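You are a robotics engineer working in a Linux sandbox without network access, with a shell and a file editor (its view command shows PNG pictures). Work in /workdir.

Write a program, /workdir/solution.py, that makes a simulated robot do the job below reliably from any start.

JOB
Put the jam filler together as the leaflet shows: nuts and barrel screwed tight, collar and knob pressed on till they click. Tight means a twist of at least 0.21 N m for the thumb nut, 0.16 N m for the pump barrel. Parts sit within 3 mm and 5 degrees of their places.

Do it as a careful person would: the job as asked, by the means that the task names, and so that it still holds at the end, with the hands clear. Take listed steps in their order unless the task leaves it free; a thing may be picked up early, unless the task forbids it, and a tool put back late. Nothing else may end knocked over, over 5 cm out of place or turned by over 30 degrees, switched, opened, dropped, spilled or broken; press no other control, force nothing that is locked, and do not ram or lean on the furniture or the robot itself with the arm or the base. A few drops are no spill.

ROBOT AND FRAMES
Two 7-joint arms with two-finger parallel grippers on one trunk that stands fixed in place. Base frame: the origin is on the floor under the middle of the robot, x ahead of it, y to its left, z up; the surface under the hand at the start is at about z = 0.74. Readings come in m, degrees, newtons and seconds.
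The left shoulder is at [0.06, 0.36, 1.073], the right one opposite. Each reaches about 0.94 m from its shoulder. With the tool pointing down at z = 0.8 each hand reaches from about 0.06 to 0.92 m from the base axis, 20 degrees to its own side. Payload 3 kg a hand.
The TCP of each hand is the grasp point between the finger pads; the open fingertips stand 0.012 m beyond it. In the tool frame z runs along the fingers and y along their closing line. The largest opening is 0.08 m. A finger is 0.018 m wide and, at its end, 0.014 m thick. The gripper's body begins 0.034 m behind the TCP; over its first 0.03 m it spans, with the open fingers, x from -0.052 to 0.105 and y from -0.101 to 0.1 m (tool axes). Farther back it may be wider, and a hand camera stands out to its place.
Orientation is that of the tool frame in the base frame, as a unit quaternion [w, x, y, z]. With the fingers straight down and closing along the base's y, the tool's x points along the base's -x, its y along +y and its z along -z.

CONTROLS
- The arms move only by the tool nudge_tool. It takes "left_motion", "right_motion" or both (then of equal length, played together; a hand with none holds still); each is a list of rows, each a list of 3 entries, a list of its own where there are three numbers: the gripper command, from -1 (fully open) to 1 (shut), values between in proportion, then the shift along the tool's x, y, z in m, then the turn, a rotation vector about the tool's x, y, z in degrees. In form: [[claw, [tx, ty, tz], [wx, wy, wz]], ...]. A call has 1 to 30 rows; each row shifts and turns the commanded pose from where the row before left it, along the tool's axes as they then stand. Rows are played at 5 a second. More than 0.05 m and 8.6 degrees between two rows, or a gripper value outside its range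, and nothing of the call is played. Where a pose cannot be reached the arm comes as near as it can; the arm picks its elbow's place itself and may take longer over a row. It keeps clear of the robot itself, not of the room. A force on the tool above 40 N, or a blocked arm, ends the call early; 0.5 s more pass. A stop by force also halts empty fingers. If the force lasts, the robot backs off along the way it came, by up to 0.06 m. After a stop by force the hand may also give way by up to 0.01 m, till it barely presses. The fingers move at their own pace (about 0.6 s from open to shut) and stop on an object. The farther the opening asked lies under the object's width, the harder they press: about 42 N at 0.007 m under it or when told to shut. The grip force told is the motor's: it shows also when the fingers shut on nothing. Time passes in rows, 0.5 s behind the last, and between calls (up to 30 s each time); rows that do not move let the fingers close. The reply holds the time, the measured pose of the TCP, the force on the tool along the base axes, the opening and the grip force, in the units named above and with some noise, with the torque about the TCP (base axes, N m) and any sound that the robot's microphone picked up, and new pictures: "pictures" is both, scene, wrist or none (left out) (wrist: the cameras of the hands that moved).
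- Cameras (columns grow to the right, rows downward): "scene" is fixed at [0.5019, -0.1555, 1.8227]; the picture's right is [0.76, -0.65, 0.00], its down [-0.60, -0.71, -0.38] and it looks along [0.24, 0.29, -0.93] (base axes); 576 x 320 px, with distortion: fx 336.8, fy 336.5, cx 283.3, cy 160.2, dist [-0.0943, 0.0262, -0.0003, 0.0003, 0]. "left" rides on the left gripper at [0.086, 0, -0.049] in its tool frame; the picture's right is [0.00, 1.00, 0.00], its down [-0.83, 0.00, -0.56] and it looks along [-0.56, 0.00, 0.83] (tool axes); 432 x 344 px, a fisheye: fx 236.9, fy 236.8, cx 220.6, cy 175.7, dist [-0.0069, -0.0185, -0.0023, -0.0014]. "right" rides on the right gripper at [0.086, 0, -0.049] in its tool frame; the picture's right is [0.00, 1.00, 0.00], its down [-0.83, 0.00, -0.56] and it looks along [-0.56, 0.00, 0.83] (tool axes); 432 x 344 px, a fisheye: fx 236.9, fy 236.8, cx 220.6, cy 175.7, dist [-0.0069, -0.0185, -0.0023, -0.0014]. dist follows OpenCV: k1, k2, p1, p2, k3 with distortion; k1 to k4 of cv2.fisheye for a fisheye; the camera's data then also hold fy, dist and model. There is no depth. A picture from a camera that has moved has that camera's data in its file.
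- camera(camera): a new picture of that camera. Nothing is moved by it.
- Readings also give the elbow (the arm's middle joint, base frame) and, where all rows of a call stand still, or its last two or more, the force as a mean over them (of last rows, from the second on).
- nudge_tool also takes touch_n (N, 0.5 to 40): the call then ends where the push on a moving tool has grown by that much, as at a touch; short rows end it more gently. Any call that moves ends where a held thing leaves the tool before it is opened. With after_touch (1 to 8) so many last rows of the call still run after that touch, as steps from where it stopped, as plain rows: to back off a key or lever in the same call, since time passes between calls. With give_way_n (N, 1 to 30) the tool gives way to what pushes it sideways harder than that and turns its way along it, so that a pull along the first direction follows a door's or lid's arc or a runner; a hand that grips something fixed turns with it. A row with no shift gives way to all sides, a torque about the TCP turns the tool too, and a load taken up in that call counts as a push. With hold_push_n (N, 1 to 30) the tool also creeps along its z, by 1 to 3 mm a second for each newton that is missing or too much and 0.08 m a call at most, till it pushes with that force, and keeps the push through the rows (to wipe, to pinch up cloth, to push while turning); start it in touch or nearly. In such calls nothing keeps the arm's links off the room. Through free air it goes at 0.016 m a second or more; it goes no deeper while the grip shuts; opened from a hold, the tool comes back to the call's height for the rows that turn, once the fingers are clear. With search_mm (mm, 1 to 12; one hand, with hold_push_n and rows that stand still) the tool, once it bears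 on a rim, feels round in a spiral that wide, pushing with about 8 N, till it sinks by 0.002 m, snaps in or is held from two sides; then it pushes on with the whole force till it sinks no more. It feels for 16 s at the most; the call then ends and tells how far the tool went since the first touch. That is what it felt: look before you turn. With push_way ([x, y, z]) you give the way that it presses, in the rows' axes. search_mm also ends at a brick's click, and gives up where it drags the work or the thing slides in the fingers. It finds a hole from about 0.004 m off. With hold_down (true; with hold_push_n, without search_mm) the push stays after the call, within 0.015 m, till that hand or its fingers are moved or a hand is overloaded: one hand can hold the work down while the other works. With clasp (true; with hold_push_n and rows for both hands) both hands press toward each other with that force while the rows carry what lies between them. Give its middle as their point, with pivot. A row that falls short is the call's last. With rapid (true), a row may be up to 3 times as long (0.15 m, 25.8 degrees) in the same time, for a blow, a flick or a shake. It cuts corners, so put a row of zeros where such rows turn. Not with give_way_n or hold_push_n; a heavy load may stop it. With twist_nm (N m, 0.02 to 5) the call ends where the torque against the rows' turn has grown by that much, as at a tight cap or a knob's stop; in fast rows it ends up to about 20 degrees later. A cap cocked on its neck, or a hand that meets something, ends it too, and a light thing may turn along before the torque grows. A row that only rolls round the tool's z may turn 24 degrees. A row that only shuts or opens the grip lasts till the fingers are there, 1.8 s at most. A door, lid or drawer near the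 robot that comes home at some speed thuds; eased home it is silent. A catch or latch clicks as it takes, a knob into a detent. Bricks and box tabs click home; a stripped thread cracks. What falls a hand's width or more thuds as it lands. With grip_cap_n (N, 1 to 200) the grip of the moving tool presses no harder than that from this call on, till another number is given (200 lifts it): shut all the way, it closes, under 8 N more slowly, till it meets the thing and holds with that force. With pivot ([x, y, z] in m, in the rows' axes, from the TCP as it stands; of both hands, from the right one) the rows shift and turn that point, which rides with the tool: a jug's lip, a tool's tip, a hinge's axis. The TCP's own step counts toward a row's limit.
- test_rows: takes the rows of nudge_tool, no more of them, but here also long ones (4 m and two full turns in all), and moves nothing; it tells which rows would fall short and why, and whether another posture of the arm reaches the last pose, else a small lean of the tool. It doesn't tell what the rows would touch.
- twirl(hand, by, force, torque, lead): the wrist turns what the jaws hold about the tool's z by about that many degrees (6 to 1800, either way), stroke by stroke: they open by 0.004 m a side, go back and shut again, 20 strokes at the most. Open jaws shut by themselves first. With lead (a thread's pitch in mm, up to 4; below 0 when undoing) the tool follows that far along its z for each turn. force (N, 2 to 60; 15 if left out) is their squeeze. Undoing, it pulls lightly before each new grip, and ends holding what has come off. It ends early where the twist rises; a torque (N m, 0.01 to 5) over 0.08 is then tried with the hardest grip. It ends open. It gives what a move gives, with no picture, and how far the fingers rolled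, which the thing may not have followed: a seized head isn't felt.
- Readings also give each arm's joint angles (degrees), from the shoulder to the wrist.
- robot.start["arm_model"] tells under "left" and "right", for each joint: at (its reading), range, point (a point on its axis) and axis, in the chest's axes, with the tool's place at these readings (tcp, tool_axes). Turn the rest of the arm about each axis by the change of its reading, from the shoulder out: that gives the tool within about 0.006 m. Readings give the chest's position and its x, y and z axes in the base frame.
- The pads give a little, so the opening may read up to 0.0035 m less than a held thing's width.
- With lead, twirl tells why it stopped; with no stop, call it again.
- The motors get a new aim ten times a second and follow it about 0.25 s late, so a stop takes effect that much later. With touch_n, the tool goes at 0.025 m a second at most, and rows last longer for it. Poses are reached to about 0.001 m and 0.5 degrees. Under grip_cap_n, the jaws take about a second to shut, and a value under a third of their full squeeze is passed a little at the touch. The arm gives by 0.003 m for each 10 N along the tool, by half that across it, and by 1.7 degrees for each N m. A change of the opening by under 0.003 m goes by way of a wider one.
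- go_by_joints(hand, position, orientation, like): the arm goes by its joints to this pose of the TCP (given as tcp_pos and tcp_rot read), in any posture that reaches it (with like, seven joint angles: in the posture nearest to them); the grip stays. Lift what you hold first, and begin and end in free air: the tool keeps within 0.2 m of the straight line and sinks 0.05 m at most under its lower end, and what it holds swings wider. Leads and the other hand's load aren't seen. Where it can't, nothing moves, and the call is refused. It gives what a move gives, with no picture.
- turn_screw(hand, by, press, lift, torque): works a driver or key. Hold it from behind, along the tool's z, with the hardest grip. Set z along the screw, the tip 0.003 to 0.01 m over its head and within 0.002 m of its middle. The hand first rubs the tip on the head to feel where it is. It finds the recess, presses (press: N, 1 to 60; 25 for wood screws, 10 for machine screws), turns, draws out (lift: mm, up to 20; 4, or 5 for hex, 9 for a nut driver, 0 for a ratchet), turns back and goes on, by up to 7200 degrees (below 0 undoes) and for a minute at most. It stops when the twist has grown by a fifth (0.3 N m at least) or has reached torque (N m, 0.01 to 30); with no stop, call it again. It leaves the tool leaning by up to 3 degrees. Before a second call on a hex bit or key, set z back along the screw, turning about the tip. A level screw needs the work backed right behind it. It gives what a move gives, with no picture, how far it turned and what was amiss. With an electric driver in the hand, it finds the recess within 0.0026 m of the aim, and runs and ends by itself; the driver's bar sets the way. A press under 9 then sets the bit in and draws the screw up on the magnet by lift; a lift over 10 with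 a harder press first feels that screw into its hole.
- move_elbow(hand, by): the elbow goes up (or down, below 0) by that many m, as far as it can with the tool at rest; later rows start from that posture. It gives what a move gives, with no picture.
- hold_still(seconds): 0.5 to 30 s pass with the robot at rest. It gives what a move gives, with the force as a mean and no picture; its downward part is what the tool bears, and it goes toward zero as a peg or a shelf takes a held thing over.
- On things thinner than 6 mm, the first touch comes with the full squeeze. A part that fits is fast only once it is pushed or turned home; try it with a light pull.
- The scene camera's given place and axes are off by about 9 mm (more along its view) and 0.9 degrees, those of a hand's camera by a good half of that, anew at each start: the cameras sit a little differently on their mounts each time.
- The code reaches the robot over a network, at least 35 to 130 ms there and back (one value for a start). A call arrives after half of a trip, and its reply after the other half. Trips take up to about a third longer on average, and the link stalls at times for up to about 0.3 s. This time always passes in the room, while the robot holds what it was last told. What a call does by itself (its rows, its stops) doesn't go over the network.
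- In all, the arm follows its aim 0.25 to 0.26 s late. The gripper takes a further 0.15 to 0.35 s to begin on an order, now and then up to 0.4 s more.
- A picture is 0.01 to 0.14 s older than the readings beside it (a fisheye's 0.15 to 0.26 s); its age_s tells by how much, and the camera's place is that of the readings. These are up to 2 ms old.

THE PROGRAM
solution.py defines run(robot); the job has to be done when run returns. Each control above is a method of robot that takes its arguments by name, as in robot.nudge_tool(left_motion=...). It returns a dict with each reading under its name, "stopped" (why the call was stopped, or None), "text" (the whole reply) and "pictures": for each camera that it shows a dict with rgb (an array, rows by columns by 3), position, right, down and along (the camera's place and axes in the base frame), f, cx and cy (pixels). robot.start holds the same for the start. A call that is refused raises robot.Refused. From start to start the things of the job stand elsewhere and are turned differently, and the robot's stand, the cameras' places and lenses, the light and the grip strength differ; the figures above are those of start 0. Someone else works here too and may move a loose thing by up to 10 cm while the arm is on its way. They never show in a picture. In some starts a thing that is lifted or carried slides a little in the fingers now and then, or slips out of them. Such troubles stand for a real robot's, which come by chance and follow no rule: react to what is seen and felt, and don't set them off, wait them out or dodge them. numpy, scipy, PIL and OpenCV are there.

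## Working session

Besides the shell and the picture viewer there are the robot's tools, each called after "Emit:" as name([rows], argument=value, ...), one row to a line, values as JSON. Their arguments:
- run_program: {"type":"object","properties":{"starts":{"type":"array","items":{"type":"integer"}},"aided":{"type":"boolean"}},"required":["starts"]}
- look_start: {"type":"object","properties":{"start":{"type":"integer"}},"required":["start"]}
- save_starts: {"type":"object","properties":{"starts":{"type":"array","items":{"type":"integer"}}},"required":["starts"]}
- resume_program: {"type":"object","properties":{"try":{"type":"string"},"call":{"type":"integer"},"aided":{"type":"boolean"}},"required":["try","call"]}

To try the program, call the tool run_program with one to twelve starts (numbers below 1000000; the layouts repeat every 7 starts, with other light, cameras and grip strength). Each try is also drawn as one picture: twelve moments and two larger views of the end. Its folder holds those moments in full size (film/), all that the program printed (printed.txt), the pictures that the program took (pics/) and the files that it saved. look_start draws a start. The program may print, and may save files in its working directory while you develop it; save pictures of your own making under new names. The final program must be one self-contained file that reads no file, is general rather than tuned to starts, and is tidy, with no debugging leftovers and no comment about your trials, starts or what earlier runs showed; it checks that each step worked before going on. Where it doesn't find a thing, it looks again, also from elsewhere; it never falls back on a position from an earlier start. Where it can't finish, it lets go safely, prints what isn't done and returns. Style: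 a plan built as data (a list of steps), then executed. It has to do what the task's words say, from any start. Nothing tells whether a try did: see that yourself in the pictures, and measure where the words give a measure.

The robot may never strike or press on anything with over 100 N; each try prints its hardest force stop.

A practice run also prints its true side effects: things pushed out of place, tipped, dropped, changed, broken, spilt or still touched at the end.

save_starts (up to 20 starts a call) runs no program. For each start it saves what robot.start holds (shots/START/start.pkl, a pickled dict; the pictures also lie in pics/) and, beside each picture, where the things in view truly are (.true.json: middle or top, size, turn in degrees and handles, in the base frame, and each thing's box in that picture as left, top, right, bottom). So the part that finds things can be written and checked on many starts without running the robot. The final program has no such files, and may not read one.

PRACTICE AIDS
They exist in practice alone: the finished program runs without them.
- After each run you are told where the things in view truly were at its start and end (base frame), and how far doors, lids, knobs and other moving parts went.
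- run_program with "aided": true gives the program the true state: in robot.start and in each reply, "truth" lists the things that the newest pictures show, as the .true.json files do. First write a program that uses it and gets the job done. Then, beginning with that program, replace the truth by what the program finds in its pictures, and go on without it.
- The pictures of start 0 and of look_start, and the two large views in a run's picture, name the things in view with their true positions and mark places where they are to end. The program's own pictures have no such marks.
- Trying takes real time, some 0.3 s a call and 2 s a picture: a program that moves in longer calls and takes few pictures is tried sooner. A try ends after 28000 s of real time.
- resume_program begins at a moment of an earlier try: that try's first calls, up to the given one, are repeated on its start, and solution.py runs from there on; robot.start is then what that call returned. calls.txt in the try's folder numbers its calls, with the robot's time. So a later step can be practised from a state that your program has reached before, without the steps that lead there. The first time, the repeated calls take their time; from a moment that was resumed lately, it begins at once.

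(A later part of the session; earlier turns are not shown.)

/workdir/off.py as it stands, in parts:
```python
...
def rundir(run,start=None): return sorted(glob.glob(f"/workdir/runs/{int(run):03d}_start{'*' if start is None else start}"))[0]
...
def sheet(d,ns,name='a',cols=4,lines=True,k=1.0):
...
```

```bash
cd /workdir && cat build.py lg ed.py off.py o4.py sim.py exp/drops.py
```

```text
"""build.py final | dev [--state file] [--last n] [--exp file]"""
import sys,glob,argparse
a=argparse.ArgumentParser(); a.add_argument('mode'); a.add_argument('--state'); a.add_argument('--last',type=int,default=99); a.add_argument('--exp'); a.add_argument('--skip',default=''); a=a.parse_args()
src=''.join(open(f).read() for f in sorted(glob.glob('/workdir/src/[a-y]_*.py')))
if a.mode=='final':
    src='\n'.join(l for l in src.split('\n') if not l.rstrip().endswith('#DEV'))
else:
    src+=open('/workdir/src/z_dev.py').read()
    st=open(a.state).read() if a.state else 'None'
    src+=f"\nSTATE = {st}\nLAST = {a.last}\nSKIP = [{a.skip}]\n"
    if a.state: print('resume at call',eval(st)['calls'])
    if a.exp: src+=open(a.exp).read()
compile(src,'solution.py','exec'); open('/workdir/solution.py','w').write(src)
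#!/bin/bash
# lg run start [from-regex] : brief log ; V=1 for all calls, G=regex to keep
f=$(ls -d /workdir/runs/$(printf %03d $((10#$1)))_start$2)/log.txt
if [ -n "$3" ]; then cmd="sed -n /$3/,\$p"; else cmd=cat; fi
if [ -n "$V" ]; then $cmd $f | grep -v ' found '; else $cmd $f | grep -v ' found \|MARK\|confirm.*q 0.[89]\|confirm.*q 1.0' | awk '!/ #[0-9]+ / || /stopped|sound|click|twirl|search|hold_push|thud|hold_still|twist/'; fi | sed "s/stopped in row \([0-9]*\) ([a-z]* hand): the force on the tool changed by as much as was asked.*/TOUCH\1/; s/ lean \[0\. 0\.\]//; s/'push_way[^]]*\], //; s/, 'push_way[^]]*\]//; s/hold_push_n/hp/; s/the [a-z]* tool went since the first touch/went/; s/stopped in row [0-9]* ([a-z]* hand): it sank and bears again, or is held from two sides/SANK/; s/; the commanded pose is now[^;.]*//; s/the twist at the wrist rose to the torque asked for/TWIST/; s/, array([^)]*))/)/; s/\(\.[0-9][0-9]\)[0-9][0-9][0-9][0-9]*/\1/g; s/'//g; s/  */ /g" | grep -E "${G:-.}" | cut -c1-${W:-220}
def sub(f,*pairs):
    p=f'/workdir/src/{f}' ; import glob; p=glob.glob(p+'*')[0]; s=open(p).read()
    for a,b in zip(pairs[::2],pairs[1::2]):
        assert s.count(a)==1,(f,s.count(a),a[:70]); s=s.replace(a,b)
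    open(p,'w').write(s)
def between(f,a,b,new):
    import glob; p=glob.glob(f'/workdir/src/{f}*')[0]; s=open(p).read()
    assert s.count(a)==1,(f,s.count(a),a); i=s.index(a); j=len(s) if b is None else s.index(b,i+1)
    open(p,'w').write(s[:i]+new+s[j:])
"""offline helpers: load program parts and old pictures"""
import glob, pickle, json, sys, time
import numpy as np, cv2
np.set_printoptions(suppress=True,precision=4,linewidth=200)
def log(*a,**k): pass
def trace(*a,**k): pass
for f in ['a_geometry','b_vision','c_motion','d_search','e_handling','f_job']:
    try: src=open(f'/workdir/src/{f}.py').read()
    except FileNotFoundError: continue
    exec(compile(src,f'/workdir/src/{f}.py','exec'))
from geo import save, grid, pk
class FakeArm:
    def __init__(s,mount=None): s.mount=np.eye(4) if mount is None else mount
def qpose(r,h):
    q=r[h+'_tcp_rot']; return frame(r[h+'_tcp_pos'],Rotation.from_quat([q[1],q[2],q[3],q[0]]).as_matrix())
def oldpic(run,n,arm,h='left'):
    d=pk(glob.glob(f'/workdir/runs/{run}_*/{n}.pkl')[0]); r=d['last']
    p=Picture(d['pic'],arm,[(hand_shapes(r[h+'_grip_width'])[0],qpose(r,h))]); p.raw=d['pic']['rgb']; return p
def overlay(pic,items,size=480,pad=15,others=(),whole=False):
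    U=[]
    for shape,pose in items:
        for t,X,px,n in outline(shape,pose,pic,others,2): U.append(px)
    U=np.vstack(U) if U else np.array([[0,0],[432,344.]]); lo,hi=U.min(0),U.max(0)
    if whole: lo,hi=np.array([15,0]),np.array([417,344])
    m=(lo+hi)/2; half=(hi-lo).max()/2+pad; k=size/2/half
    M=np.array([[-k,0,size/2+k*m[0]],[0,-k,size/2+k*m[1]]]); im=cv2.warpAffine(pic.raw,M,(size,size),flags=cv2.INTER_CUBIC)
    for q in U@M[:,:2].T+M[:,2]: cv2.circle(im,tuple((q*16).astype(int)),10,(0,255,255),-1,cv2.LINE_AA,4)
    return im
def flat(x,y,yaw,z=0.74): return frame([x,y,z],turn(UP*yaw))
def show(p): return f"{(p[:3,3]*1e3).round(2)} yaw {bearing(p[:3,0]):.2f} lean {swing(UP,p[:3,2])[:2].round(2)}"
def truths(s):
    T={}
    for f in sorted(glob.glob(f'/workdir/shots/{s%7}/pics/*.true.json')+glob.glob(f'/workdir/shots/{s%7+7}/pics/*.true.json')):
        for t in json.load(open(f))['things']: T[(t['name'],tuple(t['centre']))]=t
    return list(T.values())
KIND={'filler base':'base','pump block':'block','jam nozzle':'nozzle','valve cage':'cage','valve ball':'ball','jam hopper':'hopper','hopper lid':'lid','piston':'piston','thumb nut':'nut','pump barrel':'barrel','barrel collar':'collar','pump knob':'knob','draining board':'board'}
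def terr(thing,T):
    c=[t for t in T if KIND.get(t['name'])==thing.kind]
    if not c or not thing.known: return None
    t=min(c,key=lambda t:length(t['centre']-thing.middle)); return (thing.middle-t['centre'])*1e3,t
class FakeRobot:
    def __init__(s,i): s.start=pk(f'/workdir/shots/{i}/start.pkl')
def rundir(run,start=None): return sorted(glob.glob(f"/workdir/runs/{int(run):03d}_start{'*' if start is None else start}"))[0]
def shot(d,n):
    """picture n of a try, with the worker as it was then"""
    s=pk(f'{d}/p{n}.pkl'); W=Worker(FakeRobot(0)); st=s['state']
    by={**W.scene.things,'left':W.left,'right':W.right,None:None}
    for k,(c,o,f) in st['things'].items():
        t=W.scene[k]; t.carrier,t.offset,t.fitted=by[c],None if o is None else np.array(o),f
    for a in W.arms:
        m,a.claw,l=st['arms'][a.side]; a.mount,a.load=np.array(m),by[l]
    W.scene.front=st['front']
    arm=by[s['side']]; arm.pose,arm.opening=s['pose'],s['opening']
    data={**s['data'],'rgb':cv2.imdecode(s['data']['rgb'],1)}
    p=Picture(data,arm,[(arm.fingers,arm.pose),(PALM,arm.pose)]); p.raw=data['rgb']; p.truth=s['truth']; p.W=W
    return p
def sheet(d,ns,name='a',cols=4,lines=True,k=1.0):
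    ims=[]
    for n in ns:
        p=shot(d,n); sc=p.W.scene; im=cv2.resize(np.ascontiguousarray(p.raw[::-1,::-1]),None,fx=k,fy=k,interpolation=cv2.INTER_CUBIC)
        if lines:
            for t in sc.known():
                for _,X,px,_n in outline(t.shape,t.pose,p,sc.screens(t),4):
                    for q in (np.array([431,343])-px+.5)*k-.5: cv2.circle(im,tuple((q*16).astype(int)),8,(0,255,255),-1,cv2.LINE_AA,4)
        cv2.putText(im,str(n),(4,16),0,0.6,(255,255,0),2); ims.append(im)
    save(name,grid(ims,cols))
from off import *
def load(d,n):
    st=eval(open(f'{d}/state_{n}.txt').read()); W=Worker(FakeRobot(0))
    by={**W.scene.things,'left':W.left,'right':W.right,None:None}
    for k,(c,o,f) in st['things'].items():
        t=W.scene[k]; t.carrier,t.offset,t.fitted=by[c],None if o is None else np.array(o),f
    for a in W.arms:
        m,a.claw,l=st['arms'][a.side]; a.mount,a.load=np.array(m),by[l]
    W.scene.front=st['front']; return W
def why(W,thing,goal,grip):
    cloud=W.scene.cloud(thing)
    for arm in W.arms:
        for hold in grip.holds():
            e=[W.easiest(arm,thing,p,hold,o,cloud) for p,o in((thing.pose,grip.opening),(goal,grip.opening-6))]
            if max(e[0][0],e[1][0])>NEVER: print(arm.side,round(length(swing(-UP,hold[:3,2]))*np.sign(hold[0,2])),[ (round(x,1),round(arm.winding(t))) for x,t in e])
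if __name__=='__main__':
  for s in (13,5):
    W=load(rundir(19,s),17); sc=W.scene
    for t in sc.known(): print(t.name,show(t.pose),end='; ')
    print(); why(W,sc['ball'],BALL.pose(sc,34),GRIPS['ball'])
"""planning without physics or vision: python3 sim.py first last [v]"""
import off
from off import *
G=off.__dict__
LOG=[]
def trace(*a): LOG.append(' '.join(str(round(x,1) if isinstance(x,float) else x) for x in a))
G['trace']=trace; G['tell']=lambda *a:None; G['DEV']={}
def play(self,poses,**o):
    for p in poses:
        if self.slack(p)<-0.001: trace('REACH',self.side,self.slack(p)*1e3); break
    self.pose=poses[-1]; self.stopped=None; self.yaw=self.yaw_for(self.pose)
    if 'touch_n' in o: self.heard.append('snap')
Arm.play=play; Arm.call=lambda self,c,**k:setattr(self,'stopped','t' if c=='twirl' else None); Arm.look=lambda s:None
def grip(self,o): self.opening=o or self.next_width
Arm.grip=grip
_seize=Worker.seize
def seize(self,arm,thing,g,hold):
    arm.next_width=g.width*MM; arm.opening=g.opening*MM; _seize(self,arm,thing,g,hold)
Worker.seize=seize; Worker.examine=lambda *a:None
Scene.confirm=lambda *a:True; Scene.find=lambda *a:True
G['holds_twist']=lambda *a:True
def insp(w,arm,seat,short): w.scene[seat.part].pose=seat.pose(w.scene,short)
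G['inspect']=insp
def layout(i):
    L={}; nuts=[]
    for t in truths(i):
        k=KIND.get(t['name'])
        if k in('base','board','block','lid','cage','collar','knob'): L[k]=(*t['centre'][:2],t['yaw'])
        if k=='nut' and all(length(np.subtract(t['centre'][:2],n[:2]))>0.01 for n in nuts): nuts.append((*t['centre'][:2],0))
    L.setdefault('board',(0.798,-0.126,-87))
    nuts.sort(); L['right nut'],L['left nut']=nuts[:2]
    return L
LAY=[layout(i) for i in range(7)]
def world(seed):
    rng=np.random.default_rng(seed); W=Worker(FakeRobot(seed%7)); sc=W.scene; sc.front=0.545
    for n in LOOSE:
        t=sc[n]; A=np.array([l[n] for l in LAY]); lo,hi=A.min(0),A.max(0); pad=(hi-lo)*0.15
        for _ in range(500):
            x,y,yaw=LAY[seed][n] if seed<7 else rng.uniform(lo-pad,hi+pad)
            pose=rested(t.shape,np.array([x,y,TABLE]),yaw)
            if seed<7 or (clearance(t.shape,pose,sc.cloud())>0.012 and sc.vacant(t,pose) and apply(pose,t.shape.corners)[:,0].min()>0.56): break
        t.pose=pose
    for n,h in RACK.items(): sc[n].pose=sc['board'].pose@h
    return W
def play_plan(W,lo=1,hi=99):
    for n,(title,action,*d) in enumerate(PLAN):
        if n<lo or n>hi or 'calibrate' in title: continue
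        try: action(W,*d)
        except Setback as e: trace('SETBACK',title,e); return False
    return True
if __name__=='__main__':
  for seed in range(int(sys.argv[1]),int(sys.argv[2])+1):
    LOG.clear(); t0=time.time(); W=world(seed); ok=play_plan(W)
    print(seed,ok,round(time.time()-t0),'; '.join(l.replace('choose ','') for l in LOG if len(sys.argv)>3 and not l.startswith(('felt','tow')) or l.startswith(('SETB','REACH','stop','aside'))),flush=True)

def experiment(w):
    L, R, sc = w.left, w.right, w.scene
    rng = np.random.default_rng(int(abs(L.pose[0, 3]) * 1e4 + abs(R.pose[1, 3]) * 1e5))
    P = np.array([0.6, 0, 1.02])
    for a in (90, 45):
        tl = frame(P, turn([-a, 0, 0]) @ tool_axes(0)); tr = frame(P, turn([a, 0, 0]) @ tool_axes(90))
        if a == 45:
            tl = frame(P, turn([-a, 0, 0]) @ tool_axes(-90)); tr = tr @ frame((0, 0, -0.012)); tr = frame(tr[:3, 3] + (0, -0.02, 0.02), tr[:3, :3])
        try:
            L.claw = 1 - 28 / 40; R.claw = 1 - 46 / 40
            if a == 45: L.claw = R.claw = 0.3; tl = tl @ frame((0, 0, -0.01))
            R.play(R.line(R.pose, tr @ frame((0, 0, -0.15)))); L.play(L.line(L.pose, tl)); R.play(R.line(R.pose, tr, 0.01))
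            trace('MEET', a, apart(L.pose, tl), apart(R.pose, tr), turn_of(inverse(tl) @ L.pose), turn_of(inverse(tr) @ R.pose))
            R.look(); L.look()
            R.play(R.line(R.pose, tr @ frame((0, 0, -0.15)), 0.02))
            L.play(L.line(L.pose, L.rest)); R.play(R.line(R.pose, R.rest))
        except Setback as e: trace('SETBACK', e)
    L.grip(0.08); R.grip(0.08)
    survey(w); calibrate_on_base(w, R)
    for name in ('left nozzle', 'right nozzle', 'hopper', 'ball', 'barrel', 'piston', 'knob', 'collar', 'cage', 'left nut', 'right nut', 'lid'):
        t = sc[name]
        try:
            c = w.choose(t, t.pose, [replace(GRIPS[t.kind][0], pitches=(0, 10, 20, 30))])
            if c is None: trace('SKIP', name); continue
            arm, grip, hold = c
            w.pick(arm, t, grip, hold)
            up = shifted(arm.pose, UP * rng.uniform(0.05, 0.1))
            way = unit(np.array([0.7, 0.17, 0]) - arm.pose[:3, 3] * (1, 1, 0))
            poses = [arm.within_reach(p) for p in arm.line(arm.pose, up, 0.025) + arm.line(up, shifted(up, way * 0.12))]
            k = len(poses) - int(rng.integers(3, 7))
            steps = [inverse(b) @ a for b, a in zip([arm.pose] + poses, poses)]
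            arm.call('nudge_tool', **{arm.side + '_motion': [[1 if i < k else -0.5, s[:3, 3].tolist(), turn_of(s).tolist()] for i, s in enumerate(steps)]})
            old = t.middle - arm.pose[:3, 3] + up[:3, 3]
            t.lose(); arm.load = None; arm.claw = -1
            near = np.r_[old[:2], TABLE]
            n0 = DEV['pics']
            for wi, le in ((0, 0), (-80, 15), (60, 15)): w.view(arm, near, 0.26, wi, le)
            trace('DROP', name, n0, near, k, len(poses), [(x['centre'], x['yaw'], x['tilt']) for x in DEV['truth'] if KIND.get(x['name']) == t.kind])
        except Setback as e:
            trace('SETBACK', name, e); w.recover()
```

```bash
cd /workdir && for s in 1 2 3 4 6; do echo "== $s"; V=1 W=260 ./lg 21 $s | head -24; grep -E "DROP|SKIP|SETBACK" runs/021_start$s/log.txt | cut -c1-230; done
```

```text
== 1
 5.3 #1 r 23 [ 599.1 -150.9 1018.6] y89.9 t89.9 F -0.5 -0.8 -0.2 M -0.01 -0.02 0.0 w 45.7 0.0
 9.0 #2 l 12 [ 601. -3.8 1020.9] y-0.3 t90.2 F -1.0 -0.2 0.2 M -0.02 -0.01 -0.03 w 27.4 0.1
 12.8 #3 r 16 [ 600.7 -0.6 1020.8] y89.9 t89.9 F 0.0 -0.2 0.0 M -0.01 0.02 0.0 w 45.7 0.1
 12.8 MEET 90 0.004 0.001 [0.1621 0.1621 0.1621] [0. 0.1146 0.1146]
 17.4 #8 r 8 [ 600.3 -148.9 1020.8] y89.9 t90.1 F 0.2 0.5 0.2 M 0.01 -0.02 -0.03 w 45.7 0.0
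 21.3 #9 l 13 [ 389.8 464.9 1045.4] y0.1 t0.3 F -0.4 -0.3 0.2 M 0.01 0.01 0.0 w 27.4 0.0
 26.5 #10 r 23 [ 390.3 -461.7 1042. ] y0.0 t0.5 F 0.1 0.2 -0.9 M 0.0 -0.02 0.02 w 45.7 0.1
 30.7 #11 r 17 [ 598. -132.3 1152.4] y90.0 t45.1 F -0.5 -0.2 0.4 M -0.01 0.01 0.0 w 27.9 0.1
 34.8 #12 l 17 [ 599.3 3.7 1024.3] y-90.4 t44.9 F 0.6 -0.4 0.5 M -0.01 0.0 0.0 w 27.4 0.2
 38.4 #13 r 15 [ 603.5 -31.5 1048.1] y89.9 t45.0 F -0.4 -0.1 0.4 M 0.02 -0.01 0.02 w 27.9 0.1
 38.4 MEET 45 0.004 0.005 [0.155 0.1031 0.3743] [-0.1935 0.0282 0.1678]
 43.1 #18 r 8 [ 599.5 -133.3 1154.6] y90.1 t44.5 F 0.7 0.1 -0.1 M 0.01 -0.05 0.0 w 27.9 0.1
 47.1 #19 l 17 [ 386.6 460.1 1044.8] y0.2 t0.1 F 0.7 0.0 -0.4 M 0.0 0.01 -0.02 w 27.4 0.1
 51.1 #20 r 17 [ 389.1 -459.2 1045.5] y0.1 t0.5 F 0.0 -0.1 0.7 M 0.01 0.0 0.0 w 27.9 0.1
 52.5 #21 l 1 [ 386.7 459.7 1044.9] y0.1 t0.2 F 0.2 0.0 1.3 M -0.01 0.01 -0.01 w 80.1 0.1
 54.0 #22 r 1 [ 388.9 -459.1 1045.6] y-0.1 t0.4 F -0.6 0.3 0.4 M 0.02 -0.01 0.04 w 79.9 0.1
 56.8 #23 l 10 [686.1 437.2 988.9] y6.8 t0.3 F 0.8 0.3 1.3 M -0.01 -0.01 -0.01 w 80.1 0.1
 61.5 #26 l 14 [703.4 -39.8 989.1] y-31.5 t0.3 F 0.1 0.2 -0.6 M -0.02 -0.01 -0.02 w 80.1 0.1
 64.9 #29 l 8 [689.8 200.9 990. ] y-14.6 t0.3 F -0.3 0.5 -0.2 M 0.01 0.03 0.02 w 80.1 0.0
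 68.1 #32 l 4 [713.1 167.7 927.5] y-16.0 t0.5 F -0.3 0.3 0.1 M 0.01 -0.01 -0.03 w 80.1 0.1
 72.5 #35 l 13 [724. 141.9 900.8] y58.7 t10.2 F 0.6 0.5 -0.2 M -0.02 0.01 0.05 w 80.1 0.0
 77.7 #38 l 17 [733.6 167. 865.5] y-56.3 t15.1 F 0.2 -0.8 1.5 M 0.01 -0.01 0.01 w 80.1 0.0
 81.5 #41 l 10 [743.6 186.4 901.1] y-111.3 t10.2 F 1.0 -0.4 -0.1 M 0.03 0.01 -0.01 w 80.1 0.1
 86.1 #44 l 14 [732.1 170.6 902.4] y173.5 t24.9 F 0.2 -0.1 0.7 M -0.03 -0.03 0.04 w 80.1 0.0
 148.1 SKIP left nozzle
 148.1 SKIP right nozzle
 186.0 DROP hopper 19 [ 0.8407 -0.1937  0.74  ] 4 7 [([0.826, -0.152, 0.796], -86.0, 0)]
 195.6 SETBACK ball the fingers met something on their way to the ball
 203.7 SETBACK barrel the barrel is not where it was
 235.8 DROP piston 26 [ 0.8486 -0.0336  0.74  ] 4 7 [([0.806, 0.038, 0.756], -149.0, 90)]
 271.3 DROP knob 31 [ 0.6394 -0.0861  0.74  ] 4 7 [([0.684, -0.061, 0.757], -61.0, 170)]
 301.9 DROP collar 36 [0.5858 0.0057 0.74  ] 4 8 [([0.605, 0.037, 0.748], -88.0, 0)]
 331.5 DROP cage 41 [0.7752 0.4902 0.74  ] 2 8 [([0.774, 0.493, 0.758], -79.0, 0)]
 361.1 DROP left nut 46 [0.7002 0.3389 0.74  ] 5 8 [([0.701, 0.264, 0.759], -93.0, 0), ([0.877, 0.343, 0.747], -88.0, 0)]
 389.8 DROP right nut 51 [0.8764 0.3441 0.74  ] 1 7 [([0.701, 0.264, 0.759], -93.0, 0), ([0.897, 0.381, 0.747], 24.0, 180)]
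 420.3 DROP lid 56 [0.6706 0.4522 0.74  ] 4 8 [([0.675, 0.417, 0.757], -78.0, 0)]
== 2
 5.2 #1 r 23 [ 600.6 -150.3 1019.6] y90.1 t89.7 F -0.1 0.4 -0.2 M 0.03 -0.02 0.0 w 46.0 0.0
 8.4 #2 l 12 [ 600.1 0.1 1019.8] y-0.2 t89.7 F 0.3 -0.4 -0.4 M -0.01 0.01 0.0 w 27.7 0.1
 12.2 #3 r 16 [ 599.9 0.6 1021.2] y90.0 t90.2 F -0.1 0.6 0.1 M -0.01 0.0 0.02 w 46.0 0.1
 12.2 MEET 90 0.0 0.001 [-0.3242 0.081 0.081 ] [-0.1146 -0.2292 0.1146]
 16.9 #8 r 8 [ 600.1 -150.8 1020. ] y90.0 t90.2 F 0.6 -0.2 0.6 M 0.0 -0.01 -0.02 w 46.0 0.1
 20.1 #9 l 13 [ 390.3 459.7 1044.7] y0.0 t0.2 F 0.2 0.2 0.1 M 0.0 0.01 0.0 w 27.7 0.1
 25.4 #10 r 23 [ 390.3 -459.7 1043.8] y0.0 t0.3 F 0.4 0.0 -1.2 M 0.0 0.03 0.02 w 46.0 0.0
 29.4 #11 r 17 [ 599.4 -133.7 1155.6] y90.2 t45.1 F -0.6 -0.8 0.6 M -0.03 -0.02 -0.01 w 28.3 0.0
 33.4 #12 l 17 [ 599.4 7. 1021.9] y-90.1 t44.3 F -0.6 1.2 -0.1 M -0.06 -0.02 0.03 w 27.7 0.0
 37.2 #13 r 16 [ 598.9 -28.8 1047.6] y90.1 t45.0 F -0.4 -0.1 0.3 M 0.02 0.01 -0.01 w 28.3 0.0
 37.2 MEET 45 0.005 0.001 [ 0.2557 0.6896 -0.0182] [ 0.1187 -0.0466 -0.1368]
 41.9 #18 r 8 [ 601.6 -134.7 1154.4] y89.8 t45.2 F 1.1 -0.4 -1.1 M -0.05 -0.01 0.02 w 28.3 0.0
 46.1 #19 l 17 [ 390. 460.2 1044.6] y0.2 t0.1 F 0.2 0.9 0.6 M -0.01 0.01 0.01 w 27.7 0.0
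 50.1 #20 r 17 [ 389.5 -460.3 1043.3] y0.1 t0.2 F -0.9 0.4 0.2 M 0.0 -0.02 0.01 w 28.3 0.2
 51.7 #21 l 1 [ 389.9 460. 1044.7] y0.1 t0.2 F 0.5 0.1 -0.2 M 0.01 0.0 -0.03 w 80.1 0.1
 53.1 #22 r 1 [ 390. -459.9 1043.2] y0.0 t0.2 F -0.7 -0.4 -0.6 M 0.02 0.01 -0.04 w 79.5 0.1
 55.8 #23 l 10 [686.5 435.2 987.6] y6.9 t0.4 F 0.2 0.0 0.0 M -0.05 0.0 0.0 w 80.1 0.0
 60.6 #26 l 14 [700.4 -39.9 990.3] y-32.0 t0.1 F -0.5 0.7 -0.9 M -0.01 0.0 0.0 w 80.1 0.1
 64.1 #29 l 8 [687.7 200.1 990. ] y-14.4 t0.1 F -0.5 0.2 -0.3 M 0.0 0.02 0.0 w 80.1 0.0
 67.7 #32 l 5 [769.2 169.5 926.8] y-14.7 t0.3 F -0.2 0.1 -1.1 M 0.03 0.02 0.0 w 80.1 0.1
 72.1 #35 l 13 [778.9 141.3 899.6] y59.8 t10.1 F -0.6 0.0 -1.2 M -0.01 0.02 0.01 w 80.1 0.1
 77.4 #38 l 17 [788.7 168.3 866.1] y-54.9 t15.2 F -0.4 0.3 -0.2 M 0.02 0.01 -0.01 w 80.1 0.0
 81.3 #41 l 10 [800.6 188.2 900.9] y-110.2 t9.7 F 0.0 -1.4 0.0 M -0.01 0.01 -0.03 w 80.1 0.0
 86.0 #44 l 14 [786.9 169.9 901.9] y174.9 t25.0 F -0.3 1.5 -0.1 M 0.0 -0.01 -0.01 w 80.1 0.0
 148.1 SKIP left nozzle
 148.1 SKIP right nozzle
 184.7 DROP hopper 19 [ 0.8618 -0.197   0.74  ] 2 7 [([0.862, -0.196, 0.796], -92.0, 0)]
 193.4 SETBACK ball the fingers met something on their way to the ball
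 205.0 SETBACK barrel the fingers met something on their way to the barrel
 236.5 DROP piston 26 [ 0.8796 -0.0392  0.74  ] 5 8 [([0.954, 0.094, 0.748], 34.0, 94)]
 265.8 DROP knob 31 [ 0.6694 -0.1042  0.74  ] 2 7 [([0.672, -0.095, 0.755], -75.0, 0)]
 278.0 SETBACK collar the collar is not where it was
 312.5 DROP cage 37 [0.7657 0.5481 0.74  ] 2 8 [([0.767, 0.55, 0.758], -114.0, 0)]
 342.0 DROP left nut 42 [0.7601 0.3536 0.74  ] 3 8 [([0.658, 0.296, 0.747], -105.0, 0), ([0.732, 0.29, 0.747], -87.0, 0)]
 372.7 DROP right nut 47 [0.6576 0.2955 0.74  ] 3 8 [([0.722, 0.262, 0.747], -130.0, 180), ([0.732, 0.29, 0.747], -87.0, 0)]
 401.6 DROP lid 52 [0.6618 0.4492 0.74  ] 1 6 [([0.663, 0.45, 0.757], -80.0, 0)]
== 3
 5.2 #1 r 23 [ 600.4 -149.9 1019.1] y89.7 t89.9 F 0.4 0.4 -0.1 M 0.02 -0.01 0.0 w 46.1 0.0
 8.4 #2 l 12 [ 599.2 -1.8 1020.8] y0.2 t89.8 F 1.1 0.2 0.0 M -0.03 0.03 0.0 w 27.9 0.1
 12.0 #3 r 15 [ 597.2 0.4 1021.7] y90.2 t89.9 F 0.2 0.0 0.9 M 0.02 -0.04 0.0 w 46.1 0.0
 12.0 MEET 90 0.002 0.003 [-0.1621 -0.1621 -0. ] [-0.2866 0.0573 0.0573]
 16.7 #8 r 8 [ 601.3 -152.1 1018.2] y90.3 t90.1 F 0.7 -0.8 -0.5 M 0.0 0.0 0.0 w 46.1 0.1
 19.9 #9 l 13 [ 393.5 460.3 1039.3] y0.0 t0.3 F 0.2 -0.7 0.3 M 0.02 -0.04 -0.01 w 27.9 0.1
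 25.2 #10 r 23 [ 389.1 -456.9 1044.2] y-0.1 t0.5 F -0.8 0.7 0.4 M -0.02 0.0 -0.02 w 46.1 0.1
 29.9 #11 r 17 [ 600.1 -135.7 1154.5] y90.0 t44.6 F -0.3 -0.4 0.0 M 0.0 0.03 0.06 w 27.8 0.1
 34.8 #12 l 17 [ 595.4 10. 1031.4] y-89.9 t44.9 F 0.4 0.3 -0.1 M 0.02 0.03 -0.01 w 27.9 0.0
 39.3 #13 r 16 [ 600. -29.2 1049.5] y90.0 t45.1 F 0.4 0.5 0.0 M 0.05 0.03 0.01 w 27.8 0.1
 39.3 MEET 45 0.007 0.001 [-0.031 0.1031 -0.0749] [-0. -0.0776 -0. ]
 44.1 #18 r 8 [ 600.1 -133.1 1151.4] y90.0 t45.2 F 0.8 0.8 -0.8 M 0.06 0.06 0.03 w 27.8 0.0
 48.9 #19 l 17 [ 394. 459.7 1040.4] y-0.1 t0.2 F -0.2 1.3 0.9 M 0.03 0.02 0.02 w 27.9 0.1
 52.9 #20 r 17 [ 390. -461.1 1046.5] y-0.1 t0.3 F -0.2 -0.9 0.0 M 0.01 -0.01 0.0 w 27.8 0.1
 55.2 #21 l 1 [ 394. 459.5 1040.5] y-0.1 t0.2 F 2.0 0.2 0.1 M 0.03 0.01 0.0 w 80.1 0.1
 56.9 #22 r 1 [ 390.5 -460.7 1046.6] y0.1 t0.3 F -0.4 -0.2 -0.2 M 0.01 0.01 -0.02 w 80.1 0.0
 60.3 #23 l 10 [683.4 437.3 989.9] y6.7 t0.3 F 0.1 -1.0 0.3 M 0.0 0.02 0.01 w 80.1 0.0
 65.0 #26 l 14 [704.7 -40.9 987.9] y-31.6 t0.2 F -0.8 0.9 0.1 M 0.01 -0.01 0.0 w 80.1 0.0
 69.2 #29 l 8 [688.7 198.8 990.8] y-14.8 t0.1 F 0.9 -0.2 0.4 M -0.03 -0.02 0.01 w 80.1 0.1
 72.9 #32 l 5 [747.5 200.1 927.9] y-13.3 t0.4 F -0.3 0.1 0.5 M -0.01 0.02 0.0 w 80.1 0.1
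 77.4 #35 l 13 [758. 169.1 899.1] y62.4 t10.3 F -0.3 0.1 -0.2 M -0.05 0.0 0.01 w 80.1 0.0
 82.9 #38 l 18 [764.6 198.1 865.2] y-53.2 t14.8 F 0.1 0.4 -0.2 M -0.02 -0.03 -0.01 w 80.1 0.1
 86.8 #41 l 10 [776.8 218.9 902.2] y-108.3 t10.2 F 0.2 0.3 -0.8 M -0.03 -0.02 -0.01 w 80.1 0.1
 91.6 #44 l 14 [763.2 200.1 903.3] y176.8 t24.8 F 0.5 0.2 1.0 M -0.03 0.01 0.02 w 80.1 0.1
 153.2 SKIP left nozzle
 153.2 SKIP right nozzle
 187.7 DROP hopper 19 [ 0.8428 -0.1647  0.74  ] 3 7 [([0.842, -0.164, 0.796], -92.0, 0)]
 196.9 SETBACK ball the fingers met something on their way to the ball
 208.2 SETBACK barrel the fingers met something on their way to the barrel
 239.2 DROP piston 26 [ 0.8594 -0.005   0.74  ] 3 7 [([0.876, -0.059, 0.753], 36.0, 96)]
 270.6 DROP knob 31 [ 0.6177 -0.1076  0.74  ] 4 8 [([0.678, -0.102, 0.755], -98.0, 180)]
 308.8 DROP collar 36 [ 0.5874 -0.0032  0.74  ] 2 8 [([0.587, -0.004, 0.748], -99.0, 0)]
 341.3 DROP cage 41 [0.7985 0.5341 0.74  ] 2 7 [([0.802, 0.536, 0.758], -87.0, 0)]
 371.1 DROP left nut 46 [0.8225 0.3923 0.74  ] 5 8 [([0.797, 0.354, 0.747], 73.0, 180), ([0.827, 0.455, 0.747], -76.0, 0)]
 402.1 DROP right nut 51 [0.8265 0.454  0.74  ] 4 7 [([0.796, 0.353, 0.747], 74.0, 180), ([0.807, 0.38, 0.752], 60.0, 159)]
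 432.0 DROP lid 56 [0.6641 0.4598 0.74  ] 1 7 [([0.651, 0.456, 0.757], -115.0, 0)]
== 4
 5.2 #1 r 23 [ 599.5 -149.4 1020.2] y90.1 t89.9 F 0.2 -0.3 1.3 M -0.05 0.01 0.0 w 46.0 0.1
 9.4 #2 l 18 [ 599.9 2.3 1020.3] y-0.2 t90.0 F 0.3 0.5 0.3 M 0.03 0.01 -0.01 w 28.0 0.0
 12.9 #3 r 15 [ 600.9 1.1 1019.7] y89.5 t90.2 F 0.0 0.4 0.1 M 0.03 -0.01 0.01 w 46.0 0.1
 12.9 MEET 90 0.002 0.001 [ 0. 0.3242 -0.1621] [ 0. -0.2292 0.4584]
 17.4 #8 r 8 [ 599.6 -151.4 1019.6] y90.1 t89.9 F 0.4 1.3 0.3 M 0.02 0.02 0.02 w 46.0 0.1
 20.6 #9 l 13 [ 389.6 458.9 1043.5] y0.1 t0.4 F 0.1 0.0 0.9 M 0.01 0.03 0.0 w 28.0 0.1
 25.9 #10 r 23 [ 390.9 -461. 1041.1] y0.0 t0.2 F 0.0 -0.3 0.1 M -0.01 -0.01 -0.02 w 46.0 0.1
 29.8 #11 r 17 [ 600.6 -134.3 1155.9] y90.3 t45.2 F -0.9 1.1 0.4 M 0.0 0.02 -0.01 w 27.8 0.1
 33.8 #12 l 17 [ 600.8 6. 1023.2] y-89.8 t44.6 F 0.1 -0.2 0.5 M 0.0 0.0 0.02 w 28.0 0.0
 37.5 #13 r 16 [ 598.4 -27.7 1047.9] y89.8 t45.0 F 1.1 -0.8 0.0 M 0.0 0.0 0.03 w 27.8 0.1
 37.5 MEET 45 0.004 0.002 [ 0.1626 0.3588 -0.2428] [ 0.1369 -0.0028 0.1188]
 42.0 #18 r 8 [ 600.5 -134. 1156.2] y89.8 t45.1 F 0.5 -0.3 -0.8 M -0.03 0.03 0.0 w 27.8 0.0
 46.0 #19 l 17 [ 391.2 460.6 1043.6] y0.1 t0.5 F -0.2 -0.1 -0.5 M 0.02 -0.03 -0.04 w 28.0 0.2
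 50.0 #20 r 17 [ 391.1 -461.6 1042.3] y0.0 t0.3 F 0.4 0.5 0.4 M -0.01 0.01 0.02 w 27.8 0.1
 51.5 #21 l 1 [ 391.4 460.3 1043.7] y-0.1 t0.3 F 0.3 -0.5 -0.1 M -0.01 -0.04 0.03 w 80.2 0.0
 52.9 #22 r 1 [ 391.1 -461.6 1042.5] y0.1 t0.4 F -0.3 -0.2 -0.4 M -0.02 0.0 -0.01 w 80.1 0.1
 55.5 #23 l 10 [683.6 435.4 988.7] y7.0 t0.4 F 0.1 0.1 -0.4 M 0.02 -0.03 0.0 w 80.2 0.1
 60.2 #26 l 14 [704.6 -38.8 987.2] y-31.9 t0.4 F 0.0 0.5 -0.3 M 0.0 0.01 0.0 w 80.2 0.0
 63.7 #29 l 8 [686. 195.4 988. ] y-14.4 t0.4 F 0.2 0.0 -0.3 M -0.03 0.01 0.0 w 80.2 0.1
 66.8 #32 l 4 [730.1 177.1 928. ] y-15.3 t0.3 F -0.4 0.3 0.3 M -0.02 0.02 -0.02 w 80.2 0.0
 71.1 #35 l 13 [737.9 148.8 901.5] y59.5 t10.2 F -0.5 -0.8 -0.6 M 0.05 -0.01 0.02 w 80.2 0.1
 76.2 #38 l 17 [748.5 173.3 866.6] y-55.4 t14.5 F 0.0 0.7 0.2 M -0.02 -0.01 0.01 w 80.2 0.0
 80.0 #41 l 10 [760.6 193.8 900. ] y-110.4 t10.2 F -0.4 -0.8 0.0 M 0.06 0.03 0.01 w 80.2 0.1
 84.5 #44 l 14 [748.4 175.8 902.6] y174.1 t24.8 F 0.5 -0.4 0.3 M -0.03 0.02 -0.02 w 80.2 0.0
 145.3 SKIP left nozzle
 145.3 SKIP right nozzle
 182.5 DROP hopper 19 [ 0.875  -0.2318  0.74  ] 2 8 [([0.875, -0.232, 0.796], -87.0, 0)]
 190.6 SETBACK ball the fingers met something on their way to the ball
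 202.1 SETBACK barrel the fingers met something on their way to the barrel
 232.2 DROP piston 26 [ 0.8817 -0.0719  0.74  ] 2 7 [([0.87, -0.083, 0.808], -85.0, 19)]
 267.8 DROP knob 31 [ 0.6475 -0.1137  0.74  ] 2 7 [([0.593, -0.156, 0.755], 13.0, 180)]
 297.2 DROP collar 36 [ 0.6587 -0.0381  0.74  ] 3 7 [([0.669, -0.023, 0.748], -114.0, 0)]
 327.2 DROP cage 41 [0.7663 0.4802 0.74  ] 3 7 [([0.758, 0.454, 0.758], -81.0, 0)]
 355.7 DROP left nut 46 [0.7522 0.3351 0.74  ] 4 7 [([0.734, 0.274, 0.759], -84.0, 0), ([0.642, 0.338, 0.747], -87.0, 0)]
 384.4 DROP right nut 51 [0.6426 0.3368 0.74  ] 3 7 [([0.734, 0.274, 0.759], -84.0, 0), ([0.681, 0.328, 0.747], -118.0, 180)]
 413.7 DROP lid 56 [0.6721 0.454  0.74  ] 2 8 [([0.673, 0.453, 0.757], -98.0, 0)]
== 6
 5.2 #1 r 23 [ 600.8 -149.2 1020.4] y90.1 t90.1 F 0.1 0.8 0.3 M 0.0 -0.03 -0.06 w 46.0 0.0
 8.2 #2 l 12 [ 598.4 0.5 1020.6] y-0.3 t89.8 F -0.5 0.1 0.9 M -0.01 0.0 -0.03 w 27.5 0.1
 11.7 #3 r 15 [ 599.1 -0.9 1020.2] y89.9 t90.1 F 0.0 -0.7 -0.4 M -0.01 -0.03 0.0 w 46.0 0.0
 11.7 MEET 90 0.002 0.001 [-0.1621 -0. 0.3242] [-0. -0.1146 0.1146]
 16.2 #8 r 8 [ 599.2 -150.6 1020. ] y90.0 t89.9 F -0.6 0.6 0.3 M -0.01 -0.03 0.01 w 46.0 0.0
 19.4 #9 l 13 [ 392.7 458.7 1041.3] y0.0 t0.6 F 0.4 -0.5 -0.5 M -0.01 0.04 0.0 w 27.5 0.0
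 24.5 #10 r 23 [ 390. -459.8 1043.5] y-0.1 t0.1 F 0.9 0.4 -0.3 M -0.03 -0.01 -0.02 w 46.0 0.0
 28.5 #11 r 17 [ 599.9 -133.2 1154.6] y90.4 t44.5 F 0.2 -0.3 0.5 M -0.02 0.01 0.02 w 28.1 0.0
 32.5 #12 l 17 [ 598.5 8. 1024.7] y-90.3 t44.4 F -0.6 0.0 0.5 M 0.0 -0.03 0.0 w 27.5 0.1
 36.0 #13 r 15 [ 599.9 -28.4 1048. ] y89.9 t45.0 F 0.6 0.2 0.5 M 0.02 -0.01 -0.02 w 28.1 0.0
 36.0 MEET 45 0.003 0.001 [0.3926 0.6145 0.1006] [-0.0438 0.0282 0.1058]
 40.7 #18 r 8 [ 599.4 -136.6 1155.4] y89.7 t45.3 F 0.8 -0.2 0.7 M -0.02 -0.02 0.0 w 28.1 0.1
 44.6 #19 l 17 [ 391.8 460.2 1043.7] y-0.2 t0.5 F 0.4 0.7 0.0 M 0.0 0.02 0.02 w 27.5 0.0
 48.6 #20 r 17 [ 389.7 -458.2 1041.6] y-0.3 t0.2 F 0.2 -0.1 -0.3 M 0.02 -0.03 0.0 w 28.1 0.1
 49.8 #21 l 1 [ 391.9 460.4 1043.5] y-0.5 t0.3 F -0.7 0.0 -0.6 M 0.0 0.03 0.01 w 79.6 0.1
 51.2 #22 r 1 [ 389.6 -457.4 1041.7] y-0.2 t0.3 F 0.4 -0.1 0.2 M 0.02 0.03 0.03 w 80.0 0.0
 53.9 #23 l 10 [685.7 438.2 988.3] y7.5 t0.3 F 0.8 0.5 1.1 M 0.01 0.0 0.02 w 79.6 0.1
 59.2 #26 l 14 [699.8 -38.6 991.7] y-32.2 t0.2 F -0.7 -0.9 -0.1 M -0.02 -0.02 -0.01 w 79.6 0.0
 63.3 #29 l 8 [689.1 197.5 986.8] y-14.4 t0.3 F 0.2 -0.4 0.6 M 0.03 0.04 -0.03 w 79.6 0.1
 66.7 #32 l 4 [718.4 183.7 927.4] y-14.9 t0.4 F -0.2 -0.5 -0.1 M 0.0 0.04 -0.03 w 79.6 0.1
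 71.1 #35 l 13 [724.8 154.3 900.9] y59.7 t10.0 F 0.4 -0.4 0.8 M 0.02 0.0 0.01 w 79.6 0.0
 76.2 #38 l 17 [733.1 182. 865.7] y-55.1 t15.0 F 0.0 1.2 0.2 M 0.04 0.0 0.01 w 79.6 0.1
 80.0 #41 l 10 [748.1 201.6 901. ] y-109.9 t9.8 F 0.4 0.9 0.8 M 0.0 0.0 0.01 w 79.6 0.1
 84.5 #44 l 14 [733.6 183.3 903.4] y174.6 t25.2 F 0.3 0.1 -0.3 M -0.02 0.01 0.01 w 79.6 0.1
 145.6 SKIP left nozzle
 145.6 SKIP right nozzle
 181.8 DROP hopper 19 [ 0.8495 -0.2368  0.74  ] 2 7 [([0.855, -0.212, 0.8], -119.0, 30)]
 190.1 SETBACK ball the fingers met something on their way to the ball
 197.8 SETBACK barrel the right hand did not arrive (out of reach)
 202.9 SKIP piston
 237.0 DROP knob 25 [ 0.6207 -0.1414  0.74  ] 4 8 [([0.608, -0.032, 0.755], 111.0, 180)]
 249.1 SETBACK collar the fingers met something on their way to the collar
 287.7 DROP cage 31 [0.7726 0.5155 0.74  ] 3 8 [([0.768, 0.504, 0.758], -57.0, 0)]
 316.3 DROP left nut 36 [0.7824 0.364  0.74  ] 3 7 [([0.819, 0.252, 0.751], -8.0, 40), ([0.781, 0.441, 0.747], -85.0, 0)]
 346.1 DROP right nut 41 [0.7813 0.4405 0.74  ] 3 6 [([0.819, 0.252, 0.751], -8.0, 40), ([0.754, 0.345, 0.754], -5.0, 90)]
 377.1 DROP lid 46 [0.6641 0.4316 0.74  ] 3 8 [([0.662, 0.433, 0.757], -58.0, 0)]
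```

```bash
cd /workdir && V=1 W=250 ./lg 21 2 "DROP.hopper" | head -24; V=1 W=250 ./lg 21 6 "DROP.hopper" | head -24; python3 -c "
from off import *
d=rundir(21,2); sheet(d,[0,1,2,3,19,22,23,26],cols=4)"
```

```text
 184.7 DROP hopper 19 [ 0.8618 -0.197 0.74 ] 2 7 [([0.862, -0.196, 0.796], -92.0, 0)]
 184.7 choose ball right 0 49.973 -1 0 0
 190.6 #82 r 13 [ 764. -199.6 812.3] y13.7 t0.2 F 0.3 -0.3 -0.1 M 0.0 0.0 0.01 w 30.4 0.0
 191.7 confirm ball q 0.71 pic 22 [ 765.1 -199.8 750. ] yaw -91.2 d [ 0.5 -0.1 0. ] err [-1.9 -0.8 0. ] tyaw -91.0 ttilt 1
 193.4 #85 r 12 {touch_n: 4} [ 764.2 -199.3 800.9] y13.7 t0.1 F -0.5 -0.3 -0.1 M -0.02 0.04 -0.01 w 30.4 0.1 TOUCH5
 193.4 SETBACK ball the fingers met something on their way to the ball
 196.8 #88 r 1 [ 764.3 -199.3 800.9] y13.7 t0.1 F 0.2 1.0 0.6 M -0.03 0.03 0.02 w 42.5 0.1
 198.2 #89 r 4 [ 764.9 -199.7 840.6] y13.7 t0.1 F -0.4 -0.1 0.5 M -0.01 0.01 0.01 w 42.5 0.0
 198.2 choose barrel right 0 43.662 -11 30 30
 200.7 #90 r 8 [ 876.9 -102.6 853.9] y28.8 t29.9 F 0.2 0.7 0.7 M -0.01 -0.01 -0.03 w 46.3 0.0
 201.8 confirm barrel q 0.83 pic 23 [ 878.1 -103.1 746. ] yaw -93.1 d [-0.7 -0.9 0. ] err [-0.9 -1.1 0.5] tyaw -91.0 ttilt 0
 202.9 #93 r 1 [ 877.4 -104.1 854.1] y26.9 t29.9 F -0.6 0.2 0.1 M -0.02 -0.02 0.01 w 46.3 0.0
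 205.0 #94 r 12 {touch_n: 4} [ 877.4 -102.7 834.2] y27.2 t29.8 F -0.4 0.1 0.7 M -0.08 -0.02 0.0 w 46.6 0.0 TOUCH8
 205.0 SETBACK barrel the fingers met something on their way to the barrel
 208.4 #97 r 1 [ 876.6 -102.5 835.7] y27.2 t30.0 F 0.8 2.1 1.5 M -0.12 -0.02 0.05 w 58.3 0.1
 209.9 #98 r 4 [ 876.2 -103.4 874.2] y26.9 t30.0 F -1.1 -1.3 0.8 M 0.01 -0.01 -0.03 w 58.1 0.1
 209.9 choose piston right 0 43.782 -7 30 30
 212.0 #99 r 4 [879.6 -37.1 891.1] y28.5 t30.2 F 1.0 -0.3 0.7 M 0.01 -0.01 0.0 w 26.5 0.0
 213.1 confirm piston q 0.96 pic 24 [879.4 -38.6 746. ] yaw -91.1 d [-0.9 -1.4 0. ] err [-0.6 -1.6 0. ] tyaw -91.0 ttilt 0
 216.3 #102 r 12 {touch_n: 4} [878.4 -39.5 846.8] y28.9 t30.0 F 0.5 -0.4 0.1 M -0.01 -0.03 -0.03 w 26.5 0.1
 217.4 confirm piston q 0.97 pic 25 [879.4 -38.5 746. ] yaw -89.7 d [-0.1 0.2 0. ] err [-0.6 -1.5 0. ] tyaw -91.0 ttilt 0
 218.5 #105 r 1 [878.4 -39.6 846.7] y30.4 t30.0 F 0.0 1.2 -0.2 M -0.03 0.01 -0.01 w 26.5 0.0
 219.7 #106 r 1 [878.4 -39.6 846.7] y30.4 t30.0 F -0.3 -0.9 -0.5 M -0.03 0.01 0.01 w 7.4 27.4
 222.4 #107 r 8 [800.4 51.7 932.9] y30.3 t29.9 F -0.6 1.0 -0.2 M -0.03 0.0 0.0 w 60.0 0.1
 181.8 DROP hopper 19 [ 0.8495 -0.2368 0.74 ] 2 7 [([0.855, -0.212, 0.8], -119.0, 30)]
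 181.8 choose ball right 0 49.838 -5 0 0
 187.7 #84 r 14 [ 762.3 -197.8 811.6] y18.3 t0.3 F -0.1 1.1 0.3 M 0.0 -0.01 0.02 w 29.9 0.0
 188.8 confirm ball q 0.76 pic 22 [ 762.3 -198.2 750. ] yaw -116.9 d [-0.5 1.1 0. ] err [ 0.3 -0.2 0. ] tyaw -117.0 ttilt 0
 190.1 #87 r 12 {touch_n: 4} [ 762.6 -197.9 807.9] y18.2 t0.3 F -0.7 0.3 1.0 M 0.02 0.0 -0.01 w 29.9 0.0 TOUCH3
 190.1 SETBACK ball the fingers met something on their way to the ball
 193.4 #90 r 1 [ 762. -198.1 808.1] y18.2 t0.3 F 0.1 0.1 0.5 M 0.01 -0.02 0.02 w 41.7 0.0
 194.8 #91 r 4 [ 763.5 -198.9 848.1] y18.2 t0.3 F -0.7 0.1 -0.5 M 0.03 -0.02 0.0 w 41.7 0.0
 194.8 choose barrel right 0 43.849 -5 30 30
 196.7 #92 r 6 [ 908.3 -159.4 870.2] y18.0 t31.0 F -7.4 -0.9 21.1 M -0.4 -0.27 -0.14 w 45.9 0.0
 197.8 #93 r 2 [ 906.9 -158.3 869.2] y18.5 t31.3 F -9.5 2.2 38.7 M -0.73 -0.53 -0.16 w 45.4 0.0
 197.8 SETBACK barrel the right hand did not arrive (out of reach)
 201.6 #96 r 1 [ 907.7 -157.6 870.6] y18.4 t31.7 F 0.5 1.5 -1.2 M -0.01 -0.03 0.01 w 59.8 0.0 stops so far: 1, the hardest at 40 N
 202.9 #97 r 4 [ 907.6 -157.3 907. ] y18.4 t31.2 F -0.7 -0.5 -0.3 M -0.02 -0.04 0.06 w 59.8 0.0 stops so far: 1, the hardest at 40 N
 202.9 SKIP piston
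 202.9 choose knob right 0 49.997 0 0 0
 209.4 #98 r 11 [ 621.6 -141.4 813.4] y21.3 t0.2 F -1.3 0.0 0.8 M 0.0 -0.01 -0.03 w 54.7 0.1 stops so far: 1, the hardest at 40 N
 210.4 confirm knob q 0.88 pic 23 [ 620.9 -141.4 740. ] yaw 7.2 d [-1.1 -1.1 0. ] err [-1.1 -0.4 0.4] tyaw -71.0 ttilt 0
 211.3 #101 r 1 [ 620.5 -141.7 810.9] y22.3 t0.3 F 0.9 0.2 1.1 M 0.01 -0.04 0.0 w 54.7 0.1 stops so far: 1, the hardest at 40 N
 214.3 #102 r 12 {touch_n: 4} [ 621.6 -141.3 765.9] y22.3 t0.4 F 0.0 0.6 -0.1 M -0.01 0.0 -0.02 w 54.7 0.0 stops so far: 1, the hardest at 40 N
 215.4 confirm knob q 0.79 pic 24 [ 620.4 -141.3 740. ] yaw 9.0 d [-0.5 0. 0. ] err [-1.6 -0.3 0.4] tyaw -71.0 ttilt 0
 216.3 #105 r 1 [ 621.7 -141.3 765.9] y23.1 t0.3 F 0.2 -0.2 0.0 M 0.03 0.0 0.03 w 54.7 0.0 stops so far: 1, the hardest at 40 N
 217.1 #106 r 1 [ 620.3 -141.2 767.2] y23.1 t0.3 F -0.4 0.0 -0.1 M -0.04 -0.01 -0.06 w 54.7 0.0 stops so far: 1, the hardest at 40 N
 217.8 #107 r 1 [ 620.6 -141.6 766. ] y23.5 t0.2 F -0.6 -0.2 0.2 M -0.02 -0.01 0.01 w 54.7 0.1 stops so far: 1, the hardest at 40 N
```

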